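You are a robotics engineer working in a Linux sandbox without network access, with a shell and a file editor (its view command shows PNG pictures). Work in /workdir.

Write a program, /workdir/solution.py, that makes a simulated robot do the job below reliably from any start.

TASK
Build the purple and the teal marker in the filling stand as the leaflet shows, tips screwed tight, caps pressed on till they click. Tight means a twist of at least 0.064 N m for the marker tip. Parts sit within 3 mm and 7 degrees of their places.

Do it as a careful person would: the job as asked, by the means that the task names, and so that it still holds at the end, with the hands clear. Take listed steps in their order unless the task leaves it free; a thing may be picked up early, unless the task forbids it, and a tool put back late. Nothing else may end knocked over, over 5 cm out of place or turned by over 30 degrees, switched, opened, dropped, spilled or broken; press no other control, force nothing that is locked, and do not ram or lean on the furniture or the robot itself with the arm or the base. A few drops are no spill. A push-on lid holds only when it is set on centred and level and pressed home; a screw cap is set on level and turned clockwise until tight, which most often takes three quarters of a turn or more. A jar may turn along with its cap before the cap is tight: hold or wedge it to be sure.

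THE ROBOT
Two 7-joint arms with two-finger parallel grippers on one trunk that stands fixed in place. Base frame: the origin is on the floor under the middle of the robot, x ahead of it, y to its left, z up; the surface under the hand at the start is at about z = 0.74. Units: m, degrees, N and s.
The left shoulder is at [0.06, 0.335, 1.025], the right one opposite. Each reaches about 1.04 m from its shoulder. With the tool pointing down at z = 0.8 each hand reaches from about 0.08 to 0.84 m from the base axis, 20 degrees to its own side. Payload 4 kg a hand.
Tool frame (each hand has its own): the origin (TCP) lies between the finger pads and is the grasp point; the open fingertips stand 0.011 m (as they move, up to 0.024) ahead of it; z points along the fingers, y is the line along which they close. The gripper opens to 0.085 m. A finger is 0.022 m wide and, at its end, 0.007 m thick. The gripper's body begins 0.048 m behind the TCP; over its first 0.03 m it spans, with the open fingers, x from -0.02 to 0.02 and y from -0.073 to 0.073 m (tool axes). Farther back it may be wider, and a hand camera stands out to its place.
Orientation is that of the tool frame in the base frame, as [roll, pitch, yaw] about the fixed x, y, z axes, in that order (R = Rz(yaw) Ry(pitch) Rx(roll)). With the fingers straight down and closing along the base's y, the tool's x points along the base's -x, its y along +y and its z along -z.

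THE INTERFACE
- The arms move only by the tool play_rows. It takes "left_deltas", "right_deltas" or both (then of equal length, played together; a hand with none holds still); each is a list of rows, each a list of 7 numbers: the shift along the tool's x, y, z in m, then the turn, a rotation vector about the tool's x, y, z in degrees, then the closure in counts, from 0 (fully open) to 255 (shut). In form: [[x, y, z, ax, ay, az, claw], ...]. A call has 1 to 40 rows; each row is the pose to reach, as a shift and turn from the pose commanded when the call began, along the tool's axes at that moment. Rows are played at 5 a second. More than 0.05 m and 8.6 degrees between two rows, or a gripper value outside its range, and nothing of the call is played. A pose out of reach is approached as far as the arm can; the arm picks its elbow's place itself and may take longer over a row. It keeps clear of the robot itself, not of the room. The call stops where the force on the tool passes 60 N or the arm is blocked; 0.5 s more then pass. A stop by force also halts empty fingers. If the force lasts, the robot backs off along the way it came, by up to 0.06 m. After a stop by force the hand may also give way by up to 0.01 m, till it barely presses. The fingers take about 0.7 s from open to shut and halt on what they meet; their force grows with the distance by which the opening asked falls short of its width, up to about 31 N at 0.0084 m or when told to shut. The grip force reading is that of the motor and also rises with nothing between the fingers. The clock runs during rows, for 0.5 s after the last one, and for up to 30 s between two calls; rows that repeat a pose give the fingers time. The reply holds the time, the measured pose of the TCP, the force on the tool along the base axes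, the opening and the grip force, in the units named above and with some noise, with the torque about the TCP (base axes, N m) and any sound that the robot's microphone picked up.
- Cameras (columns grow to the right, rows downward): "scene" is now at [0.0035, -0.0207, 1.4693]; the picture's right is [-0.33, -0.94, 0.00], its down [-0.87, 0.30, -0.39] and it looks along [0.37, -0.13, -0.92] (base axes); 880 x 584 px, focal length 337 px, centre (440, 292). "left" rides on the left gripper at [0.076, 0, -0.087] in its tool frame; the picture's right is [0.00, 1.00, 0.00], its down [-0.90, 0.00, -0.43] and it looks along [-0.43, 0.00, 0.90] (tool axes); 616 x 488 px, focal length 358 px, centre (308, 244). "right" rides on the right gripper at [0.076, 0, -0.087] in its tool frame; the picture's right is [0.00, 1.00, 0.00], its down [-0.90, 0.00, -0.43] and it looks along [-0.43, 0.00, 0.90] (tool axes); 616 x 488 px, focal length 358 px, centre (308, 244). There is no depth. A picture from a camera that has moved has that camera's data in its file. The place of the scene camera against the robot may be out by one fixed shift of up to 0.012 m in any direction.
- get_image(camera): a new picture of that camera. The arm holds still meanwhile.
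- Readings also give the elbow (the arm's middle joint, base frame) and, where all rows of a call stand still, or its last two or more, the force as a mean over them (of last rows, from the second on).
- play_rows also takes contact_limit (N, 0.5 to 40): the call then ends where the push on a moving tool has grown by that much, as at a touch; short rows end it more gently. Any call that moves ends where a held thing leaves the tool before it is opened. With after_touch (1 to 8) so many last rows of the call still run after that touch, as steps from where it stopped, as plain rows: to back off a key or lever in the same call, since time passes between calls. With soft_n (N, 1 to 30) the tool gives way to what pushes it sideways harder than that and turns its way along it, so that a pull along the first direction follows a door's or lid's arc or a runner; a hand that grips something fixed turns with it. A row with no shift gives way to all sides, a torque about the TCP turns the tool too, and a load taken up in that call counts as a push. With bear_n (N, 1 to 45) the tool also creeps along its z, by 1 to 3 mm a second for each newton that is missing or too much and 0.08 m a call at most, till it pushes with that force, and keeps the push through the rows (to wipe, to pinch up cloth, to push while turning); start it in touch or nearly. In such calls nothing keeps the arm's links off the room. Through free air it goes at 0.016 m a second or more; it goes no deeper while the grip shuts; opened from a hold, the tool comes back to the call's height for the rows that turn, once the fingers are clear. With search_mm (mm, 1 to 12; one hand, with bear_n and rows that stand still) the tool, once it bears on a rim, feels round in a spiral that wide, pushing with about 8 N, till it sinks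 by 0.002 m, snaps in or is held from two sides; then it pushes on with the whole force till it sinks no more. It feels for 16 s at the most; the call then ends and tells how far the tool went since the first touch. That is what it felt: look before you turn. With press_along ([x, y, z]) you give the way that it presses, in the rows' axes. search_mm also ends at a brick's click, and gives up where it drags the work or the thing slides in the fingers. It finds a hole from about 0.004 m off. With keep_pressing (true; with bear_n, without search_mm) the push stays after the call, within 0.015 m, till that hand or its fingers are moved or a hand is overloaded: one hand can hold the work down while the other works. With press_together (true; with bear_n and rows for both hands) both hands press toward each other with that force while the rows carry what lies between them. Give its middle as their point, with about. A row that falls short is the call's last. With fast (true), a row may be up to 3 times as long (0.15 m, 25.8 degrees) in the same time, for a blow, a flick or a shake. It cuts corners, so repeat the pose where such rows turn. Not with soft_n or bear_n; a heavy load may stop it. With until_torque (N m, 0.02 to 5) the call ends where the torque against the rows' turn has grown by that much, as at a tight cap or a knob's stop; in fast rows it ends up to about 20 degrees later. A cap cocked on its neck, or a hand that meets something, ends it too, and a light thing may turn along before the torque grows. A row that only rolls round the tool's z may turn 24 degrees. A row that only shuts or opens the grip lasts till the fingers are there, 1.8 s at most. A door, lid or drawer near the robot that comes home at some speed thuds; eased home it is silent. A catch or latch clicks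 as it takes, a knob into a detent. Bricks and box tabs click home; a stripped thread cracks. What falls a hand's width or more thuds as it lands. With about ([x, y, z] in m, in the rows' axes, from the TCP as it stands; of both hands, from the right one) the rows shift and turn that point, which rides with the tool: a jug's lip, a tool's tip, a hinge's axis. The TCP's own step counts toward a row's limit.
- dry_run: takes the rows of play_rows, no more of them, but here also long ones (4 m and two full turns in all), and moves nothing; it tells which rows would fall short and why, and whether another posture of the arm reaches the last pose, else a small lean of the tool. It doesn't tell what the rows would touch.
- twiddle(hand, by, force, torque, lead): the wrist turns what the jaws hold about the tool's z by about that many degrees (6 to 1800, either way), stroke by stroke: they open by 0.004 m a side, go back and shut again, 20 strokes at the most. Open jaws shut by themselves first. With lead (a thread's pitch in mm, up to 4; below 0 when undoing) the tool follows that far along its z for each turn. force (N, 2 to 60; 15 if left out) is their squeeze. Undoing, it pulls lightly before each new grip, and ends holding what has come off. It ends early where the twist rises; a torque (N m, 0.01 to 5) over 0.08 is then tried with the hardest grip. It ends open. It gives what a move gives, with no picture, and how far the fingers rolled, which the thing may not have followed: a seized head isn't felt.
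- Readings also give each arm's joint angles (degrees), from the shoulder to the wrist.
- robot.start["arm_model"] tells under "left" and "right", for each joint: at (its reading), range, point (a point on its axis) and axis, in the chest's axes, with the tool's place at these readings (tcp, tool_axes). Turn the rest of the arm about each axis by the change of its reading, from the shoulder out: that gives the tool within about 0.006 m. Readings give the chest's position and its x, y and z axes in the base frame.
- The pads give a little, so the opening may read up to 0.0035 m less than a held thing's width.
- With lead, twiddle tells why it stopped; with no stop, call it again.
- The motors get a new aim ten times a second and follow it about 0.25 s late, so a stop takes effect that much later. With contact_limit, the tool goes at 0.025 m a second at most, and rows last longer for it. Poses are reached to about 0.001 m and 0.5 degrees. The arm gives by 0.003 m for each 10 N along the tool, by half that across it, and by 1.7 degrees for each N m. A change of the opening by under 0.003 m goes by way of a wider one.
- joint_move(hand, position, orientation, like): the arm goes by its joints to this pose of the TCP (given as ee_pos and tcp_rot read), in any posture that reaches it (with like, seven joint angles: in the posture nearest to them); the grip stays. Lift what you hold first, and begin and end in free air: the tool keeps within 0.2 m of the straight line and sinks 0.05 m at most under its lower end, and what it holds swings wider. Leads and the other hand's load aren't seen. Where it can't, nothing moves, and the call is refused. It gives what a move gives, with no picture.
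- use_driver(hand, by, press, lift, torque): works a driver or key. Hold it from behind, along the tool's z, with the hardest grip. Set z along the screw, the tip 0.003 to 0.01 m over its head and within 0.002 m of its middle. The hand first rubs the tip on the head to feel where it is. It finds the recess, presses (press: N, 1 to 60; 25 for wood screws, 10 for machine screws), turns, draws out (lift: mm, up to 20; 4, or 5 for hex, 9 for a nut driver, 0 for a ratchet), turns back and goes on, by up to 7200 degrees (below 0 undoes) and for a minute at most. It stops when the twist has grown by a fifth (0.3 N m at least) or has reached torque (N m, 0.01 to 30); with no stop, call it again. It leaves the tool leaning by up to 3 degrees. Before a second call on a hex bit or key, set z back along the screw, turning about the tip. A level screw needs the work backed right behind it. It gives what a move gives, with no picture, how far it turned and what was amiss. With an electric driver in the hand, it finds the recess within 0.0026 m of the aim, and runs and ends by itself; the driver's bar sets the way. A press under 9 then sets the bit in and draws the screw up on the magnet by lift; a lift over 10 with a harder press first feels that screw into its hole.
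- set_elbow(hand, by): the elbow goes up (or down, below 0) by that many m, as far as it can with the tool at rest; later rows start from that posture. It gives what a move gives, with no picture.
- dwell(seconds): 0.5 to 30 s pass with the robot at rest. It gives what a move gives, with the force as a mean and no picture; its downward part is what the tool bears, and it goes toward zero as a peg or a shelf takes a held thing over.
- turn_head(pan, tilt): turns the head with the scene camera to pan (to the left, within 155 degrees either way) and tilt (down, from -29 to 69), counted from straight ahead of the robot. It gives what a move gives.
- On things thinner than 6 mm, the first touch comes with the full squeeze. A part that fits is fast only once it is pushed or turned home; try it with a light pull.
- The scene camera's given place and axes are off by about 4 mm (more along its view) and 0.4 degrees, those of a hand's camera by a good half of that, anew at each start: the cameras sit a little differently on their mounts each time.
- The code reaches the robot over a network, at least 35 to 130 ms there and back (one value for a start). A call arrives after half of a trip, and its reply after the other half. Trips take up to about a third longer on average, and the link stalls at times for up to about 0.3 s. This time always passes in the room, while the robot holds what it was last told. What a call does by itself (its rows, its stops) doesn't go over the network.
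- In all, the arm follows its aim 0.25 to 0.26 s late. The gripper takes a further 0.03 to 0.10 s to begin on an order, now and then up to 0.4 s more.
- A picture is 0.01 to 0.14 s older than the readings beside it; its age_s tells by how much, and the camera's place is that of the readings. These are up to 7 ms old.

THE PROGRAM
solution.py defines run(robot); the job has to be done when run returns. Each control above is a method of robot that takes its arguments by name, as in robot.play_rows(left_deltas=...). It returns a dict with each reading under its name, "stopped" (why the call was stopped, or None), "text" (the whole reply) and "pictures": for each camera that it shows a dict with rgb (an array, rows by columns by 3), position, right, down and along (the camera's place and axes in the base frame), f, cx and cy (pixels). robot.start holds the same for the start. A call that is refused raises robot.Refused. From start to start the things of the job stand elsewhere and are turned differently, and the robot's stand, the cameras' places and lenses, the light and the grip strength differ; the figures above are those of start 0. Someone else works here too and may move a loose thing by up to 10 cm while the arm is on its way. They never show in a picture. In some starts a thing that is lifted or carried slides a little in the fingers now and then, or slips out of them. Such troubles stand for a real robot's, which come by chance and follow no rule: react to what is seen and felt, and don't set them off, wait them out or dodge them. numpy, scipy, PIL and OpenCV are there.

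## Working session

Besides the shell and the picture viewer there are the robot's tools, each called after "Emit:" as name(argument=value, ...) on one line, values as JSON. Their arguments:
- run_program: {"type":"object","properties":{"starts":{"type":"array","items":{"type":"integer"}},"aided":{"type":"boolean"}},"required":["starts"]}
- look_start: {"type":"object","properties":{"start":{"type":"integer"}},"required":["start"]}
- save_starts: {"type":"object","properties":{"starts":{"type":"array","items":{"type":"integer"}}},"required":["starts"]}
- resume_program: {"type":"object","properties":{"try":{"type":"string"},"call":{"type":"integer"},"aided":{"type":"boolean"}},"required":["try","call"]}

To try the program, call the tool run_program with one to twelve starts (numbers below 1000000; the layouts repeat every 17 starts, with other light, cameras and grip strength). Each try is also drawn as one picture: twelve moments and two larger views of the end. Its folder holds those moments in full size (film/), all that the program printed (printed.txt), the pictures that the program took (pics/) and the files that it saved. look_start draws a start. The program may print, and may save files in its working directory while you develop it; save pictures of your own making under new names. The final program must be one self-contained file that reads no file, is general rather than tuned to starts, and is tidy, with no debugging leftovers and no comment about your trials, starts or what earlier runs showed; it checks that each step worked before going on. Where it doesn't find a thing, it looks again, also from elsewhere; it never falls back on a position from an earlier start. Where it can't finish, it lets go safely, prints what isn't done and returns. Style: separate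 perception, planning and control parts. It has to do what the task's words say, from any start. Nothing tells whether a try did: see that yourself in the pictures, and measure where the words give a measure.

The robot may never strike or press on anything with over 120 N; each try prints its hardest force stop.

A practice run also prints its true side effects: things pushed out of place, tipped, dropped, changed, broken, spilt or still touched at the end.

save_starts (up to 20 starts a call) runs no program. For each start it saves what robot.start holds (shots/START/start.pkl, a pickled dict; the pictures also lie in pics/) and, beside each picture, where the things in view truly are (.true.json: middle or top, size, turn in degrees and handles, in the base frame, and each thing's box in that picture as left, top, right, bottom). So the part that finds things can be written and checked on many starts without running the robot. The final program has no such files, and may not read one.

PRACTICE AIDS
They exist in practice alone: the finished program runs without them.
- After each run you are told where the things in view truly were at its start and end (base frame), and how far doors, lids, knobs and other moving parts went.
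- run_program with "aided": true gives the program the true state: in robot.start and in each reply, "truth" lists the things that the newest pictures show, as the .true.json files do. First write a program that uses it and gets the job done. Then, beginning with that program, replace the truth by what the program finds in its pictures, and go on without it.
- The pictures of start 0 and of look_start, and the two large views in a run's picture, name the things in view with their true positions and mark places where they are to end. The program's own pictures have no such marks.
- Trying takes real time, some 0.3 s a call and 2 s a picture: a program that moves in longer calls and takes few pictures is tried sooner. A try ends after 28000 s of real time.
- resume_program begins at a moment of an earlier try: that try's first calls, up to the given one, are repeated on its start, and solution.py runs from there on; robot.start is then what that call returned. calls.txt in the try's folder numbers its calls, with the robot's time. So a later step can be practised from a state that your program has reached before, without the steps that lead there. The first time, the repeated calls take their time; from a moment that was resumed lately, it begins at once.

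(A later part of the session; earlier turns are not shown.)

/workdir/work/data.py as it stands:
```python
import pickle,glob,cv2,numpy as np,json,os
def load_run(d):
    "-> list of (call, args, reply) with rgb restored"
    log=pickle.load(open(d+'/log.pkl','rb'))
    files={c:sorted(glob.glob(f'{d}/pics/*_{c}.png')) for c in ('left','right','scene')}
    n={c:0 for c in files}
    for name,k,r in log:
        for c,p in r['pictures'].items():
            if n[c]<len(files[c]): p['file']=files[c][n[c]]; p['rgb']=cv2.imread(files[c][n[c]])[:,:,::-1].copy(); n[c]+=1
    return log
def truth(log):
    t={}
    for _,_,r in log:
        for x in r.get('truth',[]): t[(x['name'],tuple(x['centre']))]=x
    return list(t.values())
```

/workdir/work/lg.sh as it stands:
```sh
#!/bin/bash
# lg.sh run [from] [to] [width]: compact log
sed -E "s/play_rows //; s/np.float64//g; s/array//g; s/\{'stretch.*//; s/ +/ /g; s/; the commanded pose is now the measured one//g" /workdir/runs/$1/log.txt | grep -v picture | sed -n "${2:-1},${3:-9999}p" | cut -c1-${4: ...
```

```bash
cd /workdir/work; ./lg.sh 015_start1 | grep -v "^ #" | grep -v "find_parts\|fit_marker" | cut -c1-190
```

```text
== survey purple barrel
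* find_stand (0.3s) (([454.7, 106.8, 778. ]), (4.2))
* calibrate (0.1s) (True, ([455.5, 106.2, 777.4]), ([ 76.4, 0.6, -90.1]), (0.29))
== take cost 2.3 right teal barrel tool [ 570.7 -181. 767.6] yaw 143 tilt 35 lean 55 spin None lying True 
* track_resting (0.0s) (([ 557.8, -171.3, 749.9]), 'moved', ([-0.2, 0.2, 0. ]), (0.0), 'TRUE-EST [ 0.2 -0.7 1.1] tilt 90/90')
* track_resting (0.1s) (([ 557.6, -171.3, 749.9]), 'moved', ([-0.2, 0. , 0. ]), (0.0), 'TRUE-EST [ 0.4 -0.7 1.1] tilt 90/90')
== seat cost 1.4 right teal barrel tool [497.1 91.2 806.7] yaw -85 tilt 55 lean 55 spin 270 lying False 
* track_held (1.0s) ('foot', ([-37.9, -0. , 49.4]), 'moved', ([-0.3, -0. , -0.2]), ([ 0. , -0. , 0.1]), ([0.72, 0.71, 0.66]), 'TRUE-EST [ 0.4 -0.3 -1.1] tilt 0/0')
* track_held (1.0s) ('foot', ([-38.4, -0. , 49.8]), 'moved', ([-0.4, 0. , 0.4]), ([ 0. , -0.7, 0. ]), ([0.7, 0.7, 0.7]), 'TRUE-EST [ 0.5 0.3 -1.3] tilt 0/1')
-- insert goal [497.3 90.9 807.1] off [ 0.2 0.2 33.2]
-- inserted off [-0.9 -0.8 -0.5]
== inspect teal barrel
* measure_top (0.1s) ('over seat', (-0.6), 'TRUE-EST [-0.1 -0.4 1.3] tilt 0/0')
== take cost 4.0 right purple barrel tool [535.1 -49.4 767.6] yaw -16 tilt 35 lean -55 spin None lying True 
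* track_resting (0.0s) (([520. , -44.6, 749.9]), 'moved', ([0.1, 0.3, 0. ]), (0.0), 'TRUE-EST [ 0. -0.4 1.1] tilt 90/90')
* track_resting (0.1s) (([519.8, -44.8, 749.9]), 'moved', ([-0.1, -0.1, 0. ]), (0.2), 'TRUE-EST [ 0.2 -0.2 1.1] tilt 90/90')
== seat cost 0.6 right purple barrel tool [398.3 100.3 806.2] yaw 5 tilt 55 lean -55 spin 0 lying False 
* track_held (1.0s) ('foot', ([38.2, -0.1, 47.8]), 'moved', ([-0.2, -0.1, 0. ]), ([-0., -0., -0.]), ([0.85, 0.86, 0.66]), 'TRUE-EST [ 0.5 0.1 -0.3] tilt 0/0')
* track_held (1.0s) ('foot', ([38.2, -0. , 47.9]), 'moved', ([0., 0., 0.]), ([-0.1, 0. , 0. ]), ([0.91, 0.9 , 0.67]), 'TRUE-EST [-0. -0.3 -0.4] tilt 0/0')
-- insert goal [398.3 100.5 806.1] off [ 0.2 -0.1 32.2]
-- inserted off [ 0.4 -0.3 0.7]
== inspect purple barrel
* measure_top (0.2s) ('over seat', (-0.5), 'TRUE-EST [-0.2 0.2 1.1] tilt 0/0')
== take cost 0.1 right purple cartridge tool [649.2 16. 833.6] yaw 180 tilt 12 lean 12 spin None lying False 
* track_resting (0.0s) (([652.1, 15.7, 789.4]), 'moved', ([ 0.3, -0.3, 0. ]), (0.0), 'TRUE-EST [-0.1 0.3 0.6] tilt 0/0')
* track_resting (0.1s) (([652.4, 15.8, 789.4]), 'moved', ([0.3, 0.1, 0. ]), (0.0), 'TRUE-EST [-0.4 0.2 0.6] tilt 0/0')
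== seat cost 0.0 right purple cartridge tool [412.8 102.9 862.6] yaw 155 tilt 12 lean 12 spin 150 lying False 
* track_held (0.8s) ('foot', ([-18.2, 0.3, 86.8]), 'moved', ([-2. , 0.3, -0. ]), ([-0.1, -0.8, -0. ]), ([0.46, 0.6 , 0.78]), 'TRUE-EST [ 1.4 -0.3 -0.4] tilt 0/1')
* track_held (0.7s) ('foot', ([-16.1, 0.4, 87.1]), 'moved', ([2.1, 0.1, 0.3]), ([-0.1, 1.5, -0. ]), ([0.58, 0.57, 0.77]), 'TRUE-EST [ 0.5 0.3 -1.3] tilt 1/2')
-- insert goal [413.5 102.5 862.6] off [ 0.1 0.1 61.9]
-- inserted off [-0.6 -0.1 -1.2]
== inspect purple cartridge
* measure_top (0.2s) ('over seat', (0.1), 'TRUE-EST [-0.3 -0. 0.6] tilt 0/0')
== take cost 0.4 right teal cartridge tool [651.2 71.9 834.2] yaw 180 tilt 24 lean 24 spin None lying False 
* track_resting (0.0s) (([656.5, 71.7, 789.4]), 'moved', ([ 0.3, -0.2, 0. ]), (0.0), 'TRUE-EST [-0.5 0.3 0.6] tilt 0/0')
* track_resting (0.0s) (([656.5, 71.6, 789.4]), 'moved', ([ 0. , -0.1, 0. ]), (0.0), 'TRUE-EST [-0.5 0.4 0.6] tilt 0/0')
== seat cost 0.0 right teal cartridge tool [490.5 111.5 863.2] yaw 155 tilt 24 lean 24 spin 150 lying False 
* track_held (0.6s) ('foot', ([-48.8, 0.1, 79.3]), 'moved', ([-17. , 0.1, -3.6]), ([ 0. , -10.5, 0. ]), ([0.48, 0.54, 0.72]), 'TRUE-EST [10.4 -0.7 -1.1] tilt 1/11')
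== seat cost 0.0 right teal cartridge tool [495.4 104.2 862.8] yaw -85 tilt 35 lean 35 spin 270 lying False 
* track_held (0.6s) ('foot', ([-35.4, -0. , 87.2]), 'moved', ([13.4, -0.2, 7.9]), ([ 0. , 10.3, 0. ]), ([0.39, 0.56, 0.74]), 'TRUE-EST [ 3.7 -0.6 -4.6] tilt 11/10')
== seat cost 0.0 right teal cartridge tool [491.4 111.2 863.2] yaw 155 tilt 25 lean 25 spin 150 lying False 
* track_held (0.6s) ('foot', ([-49.3, 0.1, 79.6]), 'moved', ([-13.9, 0.1, -7.6]), ([ -0. , -10.3, -0. ]), ([0.42, 0.54, 0.77]), 'TRUE-EST [10.8 -0.2 -1.7] tilt 0/10')
== seat cost 0.0 right teal cartridge tool [495.4 104.3 862.8] yaw -85 tilt 35 lean 35 spin 270 lying False 
* track_held (0.6s) ('foot', ([-35.8, -0. , 87.4]), 'moved', ([13.5, -0.1, 7.9]), ([ 0. , 10.2, 0. ]), ([0.36, 0.54, 0.69]), 'TRUE-EST [ 3.5 0.2 -5. ] tilt 11/10')
== seat cost 0.0 right teal cartridge tool [491.6 111.1 863.2] yaw 155 tilt 25 lean 25 spin 150 lying False 
* track_held (0.6s) ('foot', ([-49.5, -0. , 79.8]), 'moved', ([-13.8, 0. , -7.6]), ([ 0. , -10.2, 0. ]), ([0.43, 0.54, 0.82]), 'TRUE-EST [11.1 -0.7 -2. ] tilt 0/10')
== seat cost 0.0 right teal cartridge tool [495.4 104.4 862.8] yaw -85 tilt 35 lean 35 spin 270 lying False 
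* track_held (0.6s) ('foot', ([-34.2, 0. , 84.4]), 'moved', ([15.4, 0. , 4.6]), ([ 0. , 10.2, 0. ]), ([0.37, 0.51, 0.75]), 'TRUE-EST [ 1.6 0.1 -2.3] tilt 10/10')
== seat cost 0.0 right teal cartridge tool [491.4 111.3 863.2] yaw 155 tilt 25 lean 25 spin 150 lying False 
* track_held (0.6s) ('foot', ([-49.2, 0. , 79. ]), 'moved', ([-15.1, -0. , -5.4]), ([ 0. , -10.3, 0. ]), ([0.44, 0.53, 0.72]), 'TRUE-EST [ 9.9 -0.2 -0.9] tilt 0/10')
== seat cost 0.0 right teal cartridge tool [495.3 104.5 862.8] yaw -85 tilt 35 lean 35 spin 270 lying False 
* track_held (0.6s) ('foot', ([-36. , -0. , 87.2]), 'moved', ([13.2, -0. , 8.2]), ([-0. , 10.2, -0. ]), ([0.37, 0.55, 0.69]), 'TRUE-EST [ 3.5 -0.2 -4.8] tilt 11/10')
== seat cost 0.0 right teal cartridge tool [491.8 111.1 863.2] yaw 155 tilt 25 lean 25 spin 150 lying False 
* track_held (0.6s) ('foot', ([-50.2, -0. , 79.9]), 'moved', ([-14.2, 0. , -7.3]), ([ -0. , -10.3, -0. ]), ([0.43, 0.54, 0.71]), 'TRUE-EST [10.9 0.1 -1.4] tilt 0/10')
== seat cost 0.0 right teal cartridge tool [495.3 104.6 862.7] yaw -85 tilt 35 lean 35 spin 270 lying False 
* track_held (0.6s) ('foot', ([-36.6, -0.1, 87.9]), 'moved', ([13.6, -0.1, 8. ]), ([-0. , 10.4, -0. ]), ([0.36, 0.53, 0.76]), 'TRUE-EST [ 3.7 0.2 -5.7] tilt 10/10')
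== seat cost 0.0 right teal cartridge tool [492. 110.9 863.2] yaw 155 tilt 25 lean 25 spin 150 lying False 
* track_held (0.6s) ('foot', ([-50.3, -0. , 80. ]), 'moved', ([-13.7, 0. , -7.9]), ([ 0. , -10.3, 0. ]), ([0.41, 0.52, 0.75]), 'TRUE-EST [11. -0.4 -1.4] tilt 0/10')
== seat cost 0.0 right teal cartridge tool [495.4 104.7 862.8] yaw -85 tilt 35 lean 35 spin 270 lying False 
* track_held (0.6s) ('foot', ([-34.2, 0. , 83.4]), 'moved', ([16.2, 0. , 3.5]), ([ 0. , 10.4, 0. ]), ([0.35, 0.55, 0.86]), 'TRUE-EST [ 0.8 0.1 -1.3] tilt 11/10')
== seat cost 0.0 right teal cartridge tool [491.8 111.1 863.2] yaw 155 tilt 25 lean 25 spin 150 lying False 
* track_held (0.7s) ('foot', ([-35.5, -0. , 85.1]), 'moved', ([-1.4, -0. , 1.7]), ([ 0., -0., 0.]), ([0.44, 0.43, 0.79]), 'TRUE-EST [ 2.5 -0.2 -3.2] tilt 1/0')
* track_held (0.6s) ('foot', ([-51.2, -0. , 79.2]), 'moved', ([-15.6, -0. , -5.9]), ([ 0. , -10.7, 0. ]), ([0.46, 0.52, 0.84]), 'TRUE-EST [11.1 0.6 -1. ] tilt 0/11')
== seat cost 0.0 right teal cartridge tool [495.1 105.1 862.7] yaw -86 tilt 35 lean 35 spin 270 lying False 
* track_held (0.6s) ('foot', ([-34.2, 0. , 83.2]), 'moved', ([17., 0., 4.]), ([-0. , 10.7, -0. ]), ([0.39, 0.53, 0.87]), 'TRUE-EST [ 0.6 -0.4 -1.6] tilt 11/11')
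== seat cost 0.0 right teal cartridge tool [491.8 111.1 863.2] yaw 154 tilt 25 lean 25 spin 150 lying False 
* track_held (0.6s) ('foot', ([-34.4, 0.1, 85.9]), 'moved', ([-0.2, 0.1, 2.7]), ([-0.1, 1.1, -0. ]), ([0.43, 0.46, 0.72]), 'TRUE-EST [ 1.7 -0.1 -3.9] tilt 0/1')
* track_held (0.6s) ('foot', ([-35.3, 0.2, 87.4]), 'moved', ([-0.9, 0.1, 1.5]), ([-0.1, 0.2, -0. ]), ([0.5 , 0.48, 0.75]), 'TRUE-EST [ 2.6 -0.4 -4.7] tilt 0/0')
-- insert goal [493.4 110.4 863.2] off [-0.2 0. 66.7]
-- inserted off [-0.7 0. 0.3]
== inspect teal cartridge
* measure_top (0.2s) ('over seat', (-0.5), 'TRUE-EST [0.1 0.6 1.1] tilt 0/0')
== take cost 0.0 right purple tip tool [508.4 13.4 768.6] yaw 120 tilt 0 lean 0 spin None lying False 
* track_resting (0.1s) (([508.5, 13.4, 766.9]), 'moved', ([0.1, 0.1, 0. ]), (0.0), 'TRUE-EST [ 0.5 -0.4 0.1] tilt 0/0')
* track_resting (0.1s) (([508.5, 13.6, 766.9]), 'moved', ([0. , 0.1, 0. ]), (0.0), 'TRUE-EST [ 0.5 -0.6 0.1] tilt 0/0')
== seat cost 0.0 right purple tip tool [415.2 101.7 857.4] yaw 140 tilt 0 lean -0 spin 135 lying False 
* track_held (1.2s) ('foot', ([-0.3, 0.2, 28.8]), 'moved', ([-0.1, 0.2, 0.2]), ([-0.1, -0. , 0. ]), ([0.76, 0.75, 0.75]), 'TRUE-EST [ 0.4 0.3 -0.7] tilt 0/0')
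* track_held (1.2s) ('foot', ([-0.4, 0.2, 28.9]), 'moved', ([-0.1, 0. , 0.2]), ([-0.1, -0. , 0. ]), ([0.71, 0.7 , 0.8 ]), 'TRUE-EST [ 0.4 -0.3 -1.4] tilt 0/0')
-- insert goal [415.6 101.5 857.8] off [ 0.2 -0.3 5.7]
-- inserted off [-3.8 1.2 -0.5]
== screw purple tip
== come_over cost 0.0 right purple tip tool [415.2 101.7 858.1] yaw -130 tilt 0 lean 0 spin None lying False 
== inspect purple tip
* measure_top (0.2s) ('over seat', (-0.6), 'TRUE-EST [0.1 0.3 1.4] tilt 0/0')
== take cost 0.1 right teal tip tool [381.3 -78.7 770.3] yaw 165 tilt 12 lean -12 spin None lying False 
* track_resting (0.1s) (([378.8, -77.8, 766.9]), 'moved', ([-0.1, 0.2, 0. ]), (0.0), 'TRUE-EST [ 0.2 -0.2 0.1] tilt 0/0')
* track_resting (0.1s) (([378.6, -77.8, 766.9]), 'moved', ([-0.1, 0. , 0. ]), (0.0), 'TRUE-EST [ 0.4 -0.2 0.1] tilt 0/0')
== seat cost 0.0 right teal tip tool [496.2 106.2 860.4] yaw 125 tilt 12 lean -12 spin 120 lying False 
>>> teal tip: it slipped out of the fingers
== survey teal tip
* find_stand (0.7s) (([454.8, 104.4, 777.4]), (5.2))
== take cost 2.3 right teal tip tool [603.4 -48.8 767.5] yaw -21 tilt 35 lean 55 spin None lying True 
* track_resting (0.0s) (([603.5, -49.4, 751. ]), 'moved', ([-0.2, -0.5, 0. ]), (0.6), 'TRUE-EST [-0.5 0.4 1. ] tilt 90/90')
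* track_resting (0.1s) (([603.9, -49.3, 751. ]), 'moved', ([0.4, 0.1, 0. ]), (0.3), 'TRUE-EST [-0.9 0.3 1. ] tilt 90/90')
== seat cost 0.5 right teal tip tool [504.5 94.1 856.6] yaw -55 tilt 55 lean 55 spin 300 lying False 
* track_held (1.0s) ('foot', ([-13.1, 0.1, 30. ]), 'moved', ([-0. , 0.1, 0. ]), ([0., 0., 0.]), ([0.49, 0.5 , 0.68]), 'TRUE-EST [ 0.8 -0.4 -1.1] tilt 0/0')
* track_held (0.9s) ('foot', ([-14.3, 0. , 30.2]), 'moved', ([-1.2, -0. , 0.2]), ([ 0. , -0.9, 0.1]), ([0.39, 0.39, 0.65]), 'TRUE-EST [ 1.3 -0.2 -1.3] tilt 0/1')
-- insert goal [503.9 93.9 857.5] off [-0.2 0.4 7. ]
-- inserted off [-0.1 -0.3 -0.6]
== screw teal tip
== come_over cost 0.7 right teal tip tool [494.3 107.8 857.9] yaw -130 tilt 0 lean 0 spin None lying False 
== inspect teal tip
* measure_top (0.2s) ('over seat', (0.8), 'TRUE-EST [-0.2 -0.1 0.1] tilt 0/0')
== take cost 0.1 right purple cap tool [689.2 -90.1 772.3] yaw 150 tilt 12 lean 12 spin None lying False 
* track_resting (0.0s) (([692. , -91.9, 755.9]), 'moved', ([ 0.5, -0.6, 0. ]), (0.0), 'TRUE-EST [ 0. -0.1 0.1] tilt 0/0')
* track_resting (0.1s) (([692. , -92.1, 755.9]), 'moved', ([-0. , -0.2, 0. ]), (0.0), 'TRUE-EST [0. 0.1 0.1] tilt 0/0')
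== seat cost 0.0 right purple cap tool [411.6 103.6 884.2] yaw 153 tilt 12 lean 12 spin 150 lying False 
* track_held (0.8s) ('foot', ([-4.7, 0.1, 30.3]), 'moved', ([-0.6, 0.1, -2.4]), ([-0.1, 0.2, -0. ]), ([0.27, 0.72, 0.73]), 'TRUE-EST [ 0.8 -0.2 -1. ] tilt 0/0')
* track_held (0.7s) ('foot', ([-4.5, 0.2, 30.2]), 'moved', ([ 0.2, 0. , -0.1]), ([-0., 0., -0.]), ([0.77, 0.77, 0.68]), 'TRUE-EST [ 0.2 0.1 -1.8] tilt 0/0')
-- insert goal [412.5 103. 881.9] off [-0.3 -0.1 10.2]
-- inserted off [ 0.7 0.4 -0.3]
== inspect purple cap
* measure_top (0.2s) ('over seat', (-0.2), 'TRUE-EST [-0.2 -0.2 0.9] tilt 0/0')
== take cost 0.4 right teal cap tool [733.1 -47.7 773. ] yaw 165 tilt 24 lean 24 spin None lying False 
* track_resting (0.0s) (([737.9, -49.7, 755.9]), 'moved', ([ 0.1, -0.7, 0. ]), (0.0), 'TRUE-EST [ 0.1 -0.3 0.1] tilt 0/0')
* track_resting (0.1s) (([738.4, -49.6, 755.9]), 'moved', ([0.5, 0.1, 0. ]), (0.0), 'TRUE-EST [-0.4 -0.4 0.1] tilt 0/0')
== seat cost 0.0 right teal cap tool [489.8 109.6 885. ] yaw 153 tilt 24 lean 24 spin 150 lying False 
* track_held (0.7s) ('foot', ([-9.2, 0.1, 32.8]), 'moved', ([-0.1, 0.1, -0.1]), ([0., 0., 0.]), ([0.84, 0.84, 0.84]), 'TRUE-EST [-0.4 -0.1 -0.6] tilt 0/0')
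* track_held (0.6s) ('foot', ([-9.2, 0.1, 32.8]), 'moved', ([ 0., 0., -0.]), ([ 0., -0., 0.]), ([0.83, 0.83, 0.79]), 'TRUE-EST [ 0.1 -0.1 -0.8] tilt 0/0')
>>> teal cap: the stand is not where it was
== survey teal cap
* find_stand (0.6s) (([454. , 105.1, 777.4]), (3.1))
== seat cost 0.0 right teal cap tool [489.7 109.4 884.9] yaw 153 tilt 24 lean 24 spin 150 lying False 
* track_held (0.6s) ('foot', ([-9.9, 0.1, 32.1]), 'moved', ([-0.8, -0. , -0.7]), ([0. , 0.1, 0. ]), ([0.46, 0.82, 0.84]), 'TRUE-EST [ 0.1 -0.5 -0.6] tilt 0/0')
* track_held (0.6s) ('foot', ([-9.9, 0.1, 32.1]), 'moved', ([ 0., -0., 0.]), ([0. , 0.1, 0. ]), ([0.83, 0.82, 0.83]), 'TRUE-EST [ 0.1 -0.1 -0.6] tilt 0/0')
-- insert goal [490.8 108.3 884.6] off [ 0. 0.4 10.7]
-- inserted off [1.2 0.8 0.5]
== inspect teal cap
* measure_top (0.2s) ('over seat', (0.9), 'TRUE-EST [-0.5 -0.1 -0.2] tilt 0/0')
>>> Both markers are built.
```

View /workdir/runs/015_start1/film.png

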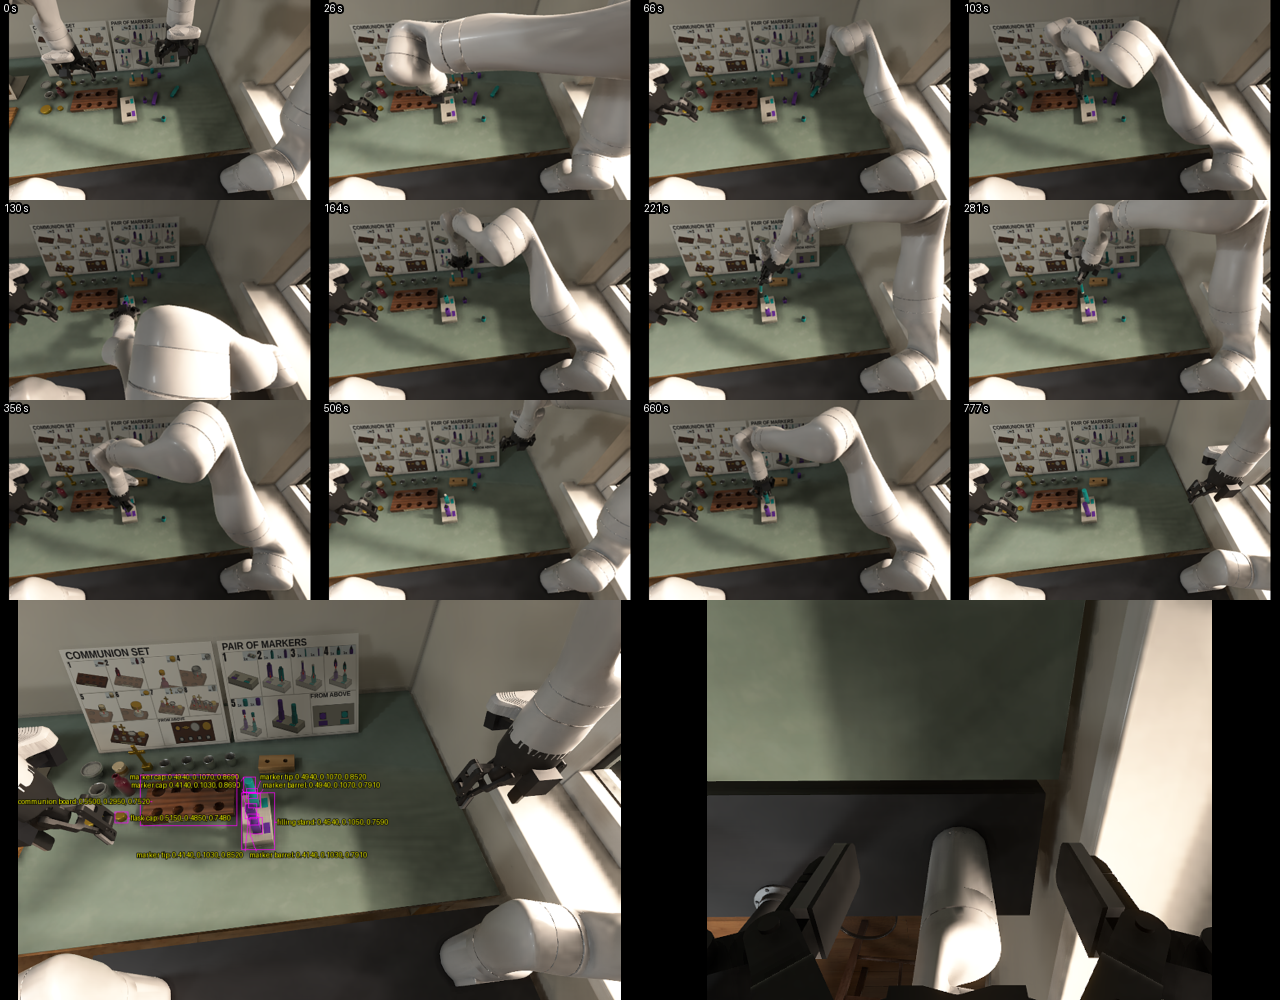

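```bash
cd /workdir/work; ./lg.sh 015_start0 | grep -v "^ #" | grep -v "find_parts\|track_resting" | cut -c1-190
```

```text
== survey purple barrel
* find_stand (0.3s) (([429.3, 76.2, 778. ]), (176.5))
* calibrate (0.1s) (True, ([427.8, 77.3, 777.5]), ([ 77.3, -1.3, -86.1]), (0.31))
== take cost 8.9 right teal barrel tool [ 542.9 -123.7 768.1] yaw 168 tilt 20 lean 70 spin None lying True 
== lay cost 8.6 right teal barrel tool [ 489.3 -142. 768.7] yaw 135 tilt 20 lean 70 spin None lying True 
* track_held (1.0s) ('foot', ([-35. , 0.1, 37.7]), 'moved', ([1.7, 0.1, 4.3]), ([-0. , 3.2, -0. ]), ([0.7 , 0.73, 0.56]), 'TRUE-EST [-0.9 -0.3 -2.8] tilt 90/87')
== lay cost 8.6 right teal barrel tool [ 490.1 -142.8 770.8] yaw 135 tilt 23 lean 67 spin None lying True 
* track_held (1.0s) ('foot', ([-34.7, 0.1, 37.5]), 'moved', ([ 0.2, 0. , -0.2]), ([-0. , 0.1, -0. ]), ([0.78, 0.77, 0.57]), 'TRUE-EST [-1.3 -0.5 -2.8] tilt 93/90')
== take cost 2.6 right teal barrel tool [ 498.5 -151.3 767.7] yaw -45 tilt 35 lean -55 spin None lying True 
== seat cost 0.4 right teal barrel tool [370.4 78.9 807.1] yaw -2 tilt 55 lean -55 spin 180 lying False 
* track_held (0.9s) ('foot', ([38.7, -0.2, 48.8]), 'moved', ([ 0.1, -0.2, 0.1]), ([ 0. , -0.2, -0.1]), ([0.92, 0.92, 0.6 ]), 'TRUE-EST [ 0.2 0. -0.5] tilt 0/0')
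* fit_marker (0.0s) (([-0.6, -0.4, 0. ]), (0.11), 'seat', ([387.3, 78.1]), ([66]), ([92]))
* track_held (0.9s) ('foot', ([38.3, -0.2, 49.2]), 'moved', ([-0.4, 0. , 0.5]), ([-0. , -0.5, 0. ]), ([0.87, 0.87, 0.58]), 'TRUE-EST [ 0.6 -0.1 -0.9] tilt 0/1')
* fit_marker (0.0s) (([0.5, 0.2, 0. ]), (0.06), 'seat', ([387.7, 78.3]), ([78]), ([86]))
-- insert goal [370.4 79.1 807.4] off [-0.2 0.5 32.9]
-- inserted off [-3.2 -7.9 0.1]
== inspect teal barrel
* fit_marker (0.1s) (([-3.3, -3.6, 0. ]), (3.53), 'seat', ([384. , 72.3]), ([154, 166]), ([264, 274]))
* measure_top (0.2s) ('over seat', (-0.5), 'TRUE-EST [ 0. -0.3 1. ] tilt 0/0')
== take cost 7.3 left purple barrel tool [487.7 -16.3 767.7] yaw -172 tilt 35 lean 55 spin None lying True 
* calibrate (0.2s) (True, ([424.5, 73.3, 777.5]), ([ 72.5, 1.1, -81.6]), (0.2))
== seat cost 1.9 left purple barrel tool [465. 56.7 806.4] yaw -88 tilt 55 lean 55 spin 90 lying False 
* track_held (1.0s) ('foot', ([-36.4, 0.1, 49.9]), 'moved', ([1.5, 0.1, 1.4]), ([-0.1, 1.9, -0. ]), ([0.6 , 0.61, 0.78]), 'TRUE-EST [ 0.7 -0. -1.2] tilt 0/2')
* fit_marker (0.0s) (([ 0. , -0.3, 0. ]), (0.05), 'seat', ([464.5, 74.2]), ([92]), ([101]))
* track_held (1.0s) ('foot', ([-36.5, 0.1, 49.9]), 'moved', ([-0., -0., 0.]), ([-0., 0., 0.]), ([0.65, 0.65, 0.81]), 'TRUE-EST [-0.1 0.6 -1.5] tilt 2/0')
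* fit_marker (0.0s) (([-0.3, -0.2, 0. ]), (0.38), 'seat', ([464.2, 73.7]), ([140]), ([173]))
-- insert goal [464.6 55.8 806.7] off [ 0.8 0.4 32.9]
-- inserted off [0.5 2.9 5. ]
>>> purple barrel: it does not go in
== survey purple barrel
* find_stand (0.4s) (([424.6, 72.7, 777.5]), (-178.1))
== seat cost 1.7 left purple barrel tool [465.1 56.1 806.7] yaw -88 tilt 53 lean 53 spin 90 lying False 
* track_held (1.0s) ('foot', ([-38.6, 0. , 48.4]), 'moved', ([-2.1, -0.1, -1.6]), ([ 0. , -2. , 0.1]), ([0.61, 0.67, 0.67]), 'TRUE-EST [ 0.7 -0.5 -0.7] tilt 2/2')
* fit_marker (0.0s) (([ 0., -0., 0.]), (0.61), 'seat', ([464.6, 73.6]), ([107]), ([127]))
* track_held (1.0s) ('foot', ([-38.6, 0. , 48.3]), 'moved', ([-0., -0., -0.]), ([-0., -0., 0.]), ([0.67, 0.66, 0.67]), 'TRUE-EST [ 1.2 -0.3 -0.8] tilt 0/0')
* fit_marker (0.0s) (([-0.1, -0.1, 0. ]), (0.03), 'seat', ([464.5, 73.4]), ([135]), ([173]))
-- insert goal [464.9 56. 806.8] off [ 0.1 0.2 33.1]
-- inserted off [-0.5 0.3 0.7]
== inspect purple barrel
* fit_marker (0.1s) (([-0. , 0.4, 0. ]), (0.29), 'seat', ([464.5, 73.8]), ([252, 160]), ([375, 278]))
* measure_top (0.2s) ('over seat', (0.1), 'TRUE-EST [0.5 0.2 0.4] tilt 0/0')
== take cost 0.1 left purple cartridge tool [657.6 -3.6 833.7] yaw 135 tilt 12 lean 12 spin None lying False 
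== seat cost 0.0 left purple cartridge tool [462.6 72.5 862.7] yaw -149 tilt 12 lean 12 spin 30 lying False 
* track_held (0.7s) ('foot', ([-17.5, 0.3, 86.3]), 'moved', ([-1.2, 0.3, -0.8]), ([-0.2, -1.2, -0. ]), ([0.66, 0.7 , 0.72]), 'TRUE-EST [ 1. -0.1 -0.3] tilt 0/1')
* fit_marker (0.0s) (([-0.1, 0.1, 0. ]), (0.21), 'seat', ([464.5, 74.1]), ([129]), ([153]))
* track_held (0.7s) ('foot', ([-17.2, 0.3, 85.5]), 'moved', ([ 0.4, -0. , -0.8]), ([-0. , -0.2, -0. ]), ([0.69, 0.68, 0.65]), 'TRUE-EST [ 1. -0.3 0.4] tilt 1/0')
* fit_marker (0.0s) (([-0.3, -0.2, 0. ]), (0.01), 'seat', ([464.4, 74. ]), ([113]), ([135]))
-- insert goal [461.6 72.2 862.9] off [ 0. 0.3 61.1]
-- inserted off [-1.1 -0.1 -4. ]
== inspect purple cartridge
* fit_marker (0.1s) (([0.2, 0.2, 0. ]), (0.23), 'seat', ([464.2, 74.1]), ([275, 200]), ([398, 316]))
* measure_top (0.2s) ('over seat', (1.3), 'TRUE-EST [-0.2 -0.1 -0.8] tilt 0/0')
== take cost 0.1 left teal cartridge tool [639.3 50.2 833.7] yaw 90 tilt 12 lean 12 spin None lying False 
== seat cost 0.0 left teal cartridge tool [382.2 70.8 862.7] yaw -149 tilt 12 lean 12 spin 30 lying False 
* track_held (0.8s) ('foot', ([-17.6, -0. , 86.3]), 'moved', ([-1.2, -0. , -0.9]), ([ 0. , -1.1, 0. ]), ([0.66, 0.69, 0.76]), 'TRUE-EST [ 1.1 -0.3 0.4] tilt 0/2')
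* fit_marker (0.1s) (([-0.2, 0.2, 0. ]), (0.08), 'seat', ([384.1, 72.1]), ([262]), ([314]))
* track_held (0.7s) ('foot', ([-17.6, -0. , 86.3]), 'moved', ([-0., 0., -0.]), ([-0., -0., 0.]), ([0.69, 0.69, 0.71]), 'TRUE-EST [ 1.2 0.1 -0.2] tilt 1/0')
* fit_marker (0.1s) (([ 0.1, -0.1, 0. ]), (0.05), 'seat', ([384.3, 72. ]), ([259]), ([327]))
-- insert goal [382.2 70.7 862.8] off [-0.7 0.3 61.2]
-- inserted off [ 0.6 -0.1 0.1]
== inspect teal cartridge
* fit_marker (0.1s) (([0. , 0.2, 0. ]), (0.0), 'seat', ([384.6, 72.4]), ([382, 239]), ([513, 401]))
* measure_top (0.2s) ('over seat', (0.7), 'TRUE-EST [ 0.4 -0.4 -0.2] tilt 0/0')
== take cost 0.2 left teal tip tool [728.4 64.6 770.4] yaw 165 tilt 12 lean 12 spin None lying False 
== seat cost 0.0 left teal tip tool [382. 70.8 859.7] yaw -149 tilt 12 lean 12 spin 30 lying False 
* track_held (1.1s) ('foot', ([-4. , 0. , 31.3]), 'moved', ([-0.6, 0. , 0.6]), ([-0.1, 0.2, -0. ]), ([0.64, 0.67, 0.75]), 'TRUE-EST [ 0.7 -0. -0.9] tilt 0/0')
* fit_marker (0.1s) (([-0.2, -0.1, 0. ]), (0.02), 'seat', ([384.6, 72.4]), ([295]), ([416]))
* track_held (1.0s) ('foot', ([-3.9, 0. , 31.5]), 'moved', ([0.1, 0. , 0.1]), ([-0. , 0.3, -0. ]), ([0.56, 0.56, 0.71]), 'TRUE-EST [ 1.2 0.1 -1.5] tilt 0/0')
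* fit_marker (0.1s) (([-0.1, 0.2, 0. ]), (0.07), 'seat', ([384.4, 72.6]), ([277]), ([396]))
-- insert goal [382.3 71.3 860.6] off [0.6 0.5 7.4]
-- inserted off [ 0.2 0.1 -0.2]
== screw teal tip
== come_over cost 0.0 left teal tip tool [384.4 72.6 858.2] yaw 136 tilt 0 lean 0 spin None lying False 
* fit_marker (0.1s) (([-0.3, -0.1, 0. ]), (0.35), 'seat', ([383.7, 72.8]), ([278]), ([441]))
== inspect teal tip
* fit_marker (0.1s) (([ 0.4, -0. , 0. ]), (0.25), 'seat', ([384.5, 72.4]), ([194, 282]), ([316, 405]))
* measure_top (0.2s) ('over seat', (1.2), 'TRUE-EST [ 0.5 -0.4 -0.4] tilt 0/0')
== take cost 0.5 left purple tip tool [693.3 -80.9 771.1] yaw 120 tilt 24 lean 24 spin None lying False 
== seat cost 0.1 left purple tip tool [463.8 79.2 860.7] yaw 91 tilt 24 lean 24 spin 270 lying False 
* track_held (0.9s) ('foot', ([-8. , 0.1, 30.4]), 'moved', ([ 0. , 0.1, -0. ]), ([-0. , -0.4, -0. ]), ([0.57, 0.63, 0.76]), 'TRUE-EST [ 0.2 -0.2 -0.2] tilt 0/0')
* fit_marker (0.1s) (([0.3, 0.2, 0. ]), (0.4), 'seat', ([464.1, 74.8]), ([145]), ([234]))
* track_held (1.0s) ('foot', ([-7.9, 0.1, 30.4]), 'moved', ([ 0.1, 0. , -0.1]), ([-0. , 0.1, -0. ]), ([0.66, 0.65, 0.77]), 'TRUE-EST [ 0.5 -0.3 -0. ] tilt 0/0')
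* fit_marker (0.1s) (([ 0.3, -0.7, 0. ]), (0.54), 'seat', ([464.3, 73.7]), ([170]), ([278]))
-- insert goal [464.3 79. 860.6] off [-0.1 -0.2 6.8]
-- inserted off [0.1 1.5 0.3]
== screw purple tip
== come_over cost 0.7 left purple tip tool [464.3 73.7 858.8] yaw 151 tilt 0 lean 0 spin None lying False 
* fit_marker (0.1s) (([-0.2, 0.8, 0. ]), (0.0), 'seat', ([464.4, 74.3]), ([210]), ([262]))
== inspect purple tip
* fit_marker (0.1s) (([-1.1, 3.4, 0. ]), (5.98), 'seat', ([463.2, 73.7]), ([221, 282]), ([329, 391]))
* measure_top (0.2s) ('over seat', (0.8), 'TRUE-EST [-0.2 0.3 -0.1] tilt 0/0')
== take cost 0.1 left purple cap tool [617.4 -78.2 772.5] yaw 135 tilt 12 lean 12 spin None lying False 
== seat cost 0.0 left purple cap tool [461.5 73.4 885.1] yaw -170 tilt 12 lean 12 spin 15 lying False 
* track_held (0.7s) ('foot', ([-5.1, 0. , 32.5]), 'moved', ([ 0.2, 0. , -0.1]), ([0., 0., 0.]), ([0.74, 0.74, 0.76]), 'TRUE-EST [ 0.4 -0.4 -0.7] tilt 0/0')
* fit_marker (0.1s) (([-0.2, 0.3, 0. ]), (0.26), 'seat', ([463. , 73.8]), ([160]), ([186]))
* track_held (0.6s) ('foot', ([-5. , 0.1, 32.5]), 'moved', ([ 0.1, 0. , -0. ]), ([0., 0., 0.]), ([0.74, 0.74, 0.77]), 'TRUE-EST [ 0.3 0.7 -0.6] tilt 1/0')
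* fit_marker (0.1s) (([-0.1, 0.3, 0. ]), (0.02), 'seat', ([463. , 74.2]), ([164]), ([188]))
-- insert goal [461.1 74. 884.9] off [-0.2 0. 10.2]
-- inserted off [ 1.4 -0.6 -0.1]
== inspect purple cap
* fit_marker (0.1s) (([ 0.1, -0.2, 0. ]), (0.18), 'seat', ([463. , 73.9]), ([287, 268]), ([395, 354]))
* measure_top (0.2s) ('over seat', (0.4), 'TRUE-EST [0. 0.1 0.1] tilt 0/0')
== take cost 1.5 left teal cap tool [ 637.8 -251.9 773.1] yaw 135 tilt 24 lean 24 spin None lying False 
== seat cost 0.2 left teal cap tool [384.1 85.7 885.6] yaw 85 tilt 24 lean 24 spin 270 lying False 
* track_held (0.6s) ('foot', ([-9.2, 0. , 32.4]), 'moved', ([ 0.3, 0. , -0.8]), ([-0. , 0.1, -0. ]), ([0.75, 0.78, 0.91]), 'TRUE-EST [0.2 0. 0.3] tilt 0/0')
* fit_marker (0.1s) (([0.2, 0.1, 0. ]), (0.21), 'seat', ([383.7, 80.8]), ([194]), ([248]))
* track_held (0.6s) ('foot', ([-9.2, 0.1, 32.4]), 'moved', ([-0., 0., 0.]), ([-0., 0., 0.]), ([0.8 , 0.8 , 0.87]), 'TRUE-EST [0. 0.3 0.2] tilt 1/0')
* fit_marker (0.1s) (([-0.3, -0.3, 0. ]), (0.01), 'seat', ([383.5, 80.5]), ([209]), ([285]))
-- insert goal [384. 85.4 884.8] off [ 0.2 -0.2 10.6]
-- inserted off [0.2 0.2 0.7]
== inspect teal cap
* fit_marker (0.1s) (([-0.1, 0. , 0. ]), (0.24), 'seat', ([383.5, 80.6]), ([264, 319]), ([397, 408]))
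* measure_top (0.2s) ('over seat', (0.0), 'TRUE-EST [0.5 0.4 0.5] tilt 0/0')
>>> Both markers are built.
```

```bash
cd /workdir/work; ./lg.sh 015_start1 1 9999 330 | grep -A9 "insert goal \[415.6" | sed -E 's/J \[[^]]*\] E \[[^]]*\]//; s/.press_along.: \[[^]]*\]//'; ./lg.sh 015_start1 | grep -B3 "teal cap: the stand"; ./lg.sh 015_start1 1 9999 330| grep -A4 "insert goal \[412.5\|insert goal \[490.8" | sed -E 's/J \[[^]]*\] E \[[^]]*\]//; s/.press_along.: \[[^]]*\]//';  ./lg.sh 015_start1 1 9999 330| grep twiddle | sed -E 's/J \[[^]]*\] E \[[^]]*\]//'; python replay.py 015_start1 015_start0
```

```text
-- insert goal [415.6 101.5 857.8] off [ 0.2 -0.3 5.7]
 #177 t=337.9 r 3 {'contact_limit': 4.0} [0.4162, 0.1017, 0.8617] [-179.9, 0.0, -39.4] F [-0.3, 0.0, -0.1] w 0.0237  stopped in row 3 (right hand): the force on the tool changed by as much as was asked; the commanded pose now lies on the row's line, as far along as the tool go
 #178 dwell t=338.9 r 0 {'seconds': 0.5} [0.4163, 0.1016, 0.8617] [-179.9, 0.0, -39.4] F [-0.1, -0.1, -0.4] w 0.0237  
 #179 t=356.1 r 8 {'bear_n': 6, , 'search_mm': 4} [0.4118, 0.1027, 0.8573] [179.9, -0.5, -42.5] F [0.8, -1.3, 6.3] w 0.0232  ['the right tool went since the first touch: [-0.0046, 0.0004, -0.0042]']
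-- inserted off [-3.8 1.2 -0.5]
 #180 t=357.9 r 3 [0.4118, 0.1027, 0.8575] [179.9, -0.5, -42.5] F [-0.1, 0.4, 0.1] w 0.0371  
 #181 t=359.9 r 7 [0.411, 0.1019, 0.9136] [180.0, -0.5, -42.5] F [0.3, -1.1, 0.8] w 0.0371  
== screw purple tip
== come_over cost 0.0 right purple tip tool [415.2 101.7 858.1] yaw -130 tilt 0 lean 0 spin None lying False 
 #182 t=363.9 r 17 [0.4148, 0.1018, 0.9073] [-179.9, 0.3, 49.9] F [-0.2, 0.2, 0.3] w 0.0331  
 #296 t=725.4 r 2 [0.4898, 0.1092, 0.9214] [-179.9, -24.0, -27.2] F [-0.2, 0.4, 0.5] w 0.0229 J [68, 46, 22, 68, 9, 65, -84] E [0.18, -0.05, 1.32] 
* track_held (0.6s) ('foot', ([-9.2, 0.1, 32.8]), 'moved', ([ 0., 0., -0.]), ([ 0., -0., 0.]), ([0.83, 0.83, 0.79]), 'TRUE-EST [ 0.1 -0.1 -0.8] tilt 0/0')
* fit_marker (0.1s) (([-2.5, -4.7, 0. ]), (5.98), 'seat', ([491.2, 105.8]), ([34]), ([73]))
>>> teal cap: the stand is not where it was
-- insert goal [412.5 103. 881.9] off [-0.3 -0.1 10.2]
 #277 t=693.3 r 5 {'contact_limit': 4.0} [0.4124, 0.103, 0.8826] [-179.7, -11.1, -26.8] F [0.1, 0.3, 1.5] w 0.0221  
 #278 t=695.5 r 8 {'bear_n': 12, } [0.4132, 0.1034, 0.8816] [-179.7, -11.3, -26.8] F [-1.1, -0.8, 11.7] w 0.0221  ['heard: snap']
-- inserted off [ 0.7 0.4 -0.3]
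 #279 t=697.2 r 3 [0.4133, 0.103, 0.8819] [-179.8, -11.5, -26.8] F [-1.0, -0.1, 0.3] w 0.0364  
--
-- insert goal [490.8 108.3 884.6] off [ 0. 0.4 10.7]
 #320 t=760.0 r 5 {'contact_limit': 4.0} [0.4917, 0.1084, 0.8861] [179.9, -23.6, -27.4] F [-0.2, 0.6, 2.7] w 0.0223  
 #321 t=762.2 r 8 {'bear_n': 12, } [0.492, 0.1091, 0.8851] [179.9, -23.6, -27.5] F [-1.8, -1.0, 11.6] w 0.0223  ['heard: snap']
-- inserted off [1.2 0.8 0.5]
 #322 t=764.0 r 3 [0.4918, 0.109, 0.8853] [179.9, -23.7, -27.5] F [0.9, -0.7, -0.6] w 0.0365  
 #190 twiddle t=431.9 r 0 {'hand': 'right', 'by': 1299.5708848630604, 'torque': 0.12, 'lead': 2.0} [0.4146, 0.0997, 0.8536] [180.0, 0.7, -140.3] F [-0.4, -0.7, 0.1] w 0.0351  ['fingers rolled: 910.0', 'strokes: 6']
 #191 twiddle t=456.7 r 0 {'hand': 'right', 'by': 389.5708848630604, 'torque': 0.12, 'lead': 2.0} [0.4148, 0.1008, 0.8527] [-179.8, 0.9, -81.1] F [0.3, 0.5, -0.7] w 0.0351  the twist at the wrist rose to the torque asked for ['fingers rolled: 144.0', 'strokes: 3', 'stopped: t
 #254 twiddle t=626.0 r 0 {'hand': 'right', 'by': 1272.0809465801397, 'torque': 0.12, 'lead': 2.0} [0.4943, 0.1074, 0.8538] [-179.9, 1.0, -140.7] F [-0.4, 0.5, 0.0] w 0.0354  ['fingers rolled: 910.0', 'strokes: 6']
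 #255 twiddle t=659.9 r 0 {'hand': 'right', 'by': 362.08094658013965, 'torque': 0.12, 'lead': 2.0} [0.4944, 0.1079, 0.8528] [179.9, -0.3, 33.8] F [0.3, -0.3, 0.6] w 0.0363  the twist at the wrist rose to the torque asked for ['fingers rolled: 171.0', 'strokes: 4', 'stopped: the 
teal tip: it slipped out of the fingers
teal cap: the stand is not where it was
Both markers are built.
purple barrel: it does not go in
Both markers are built.
```

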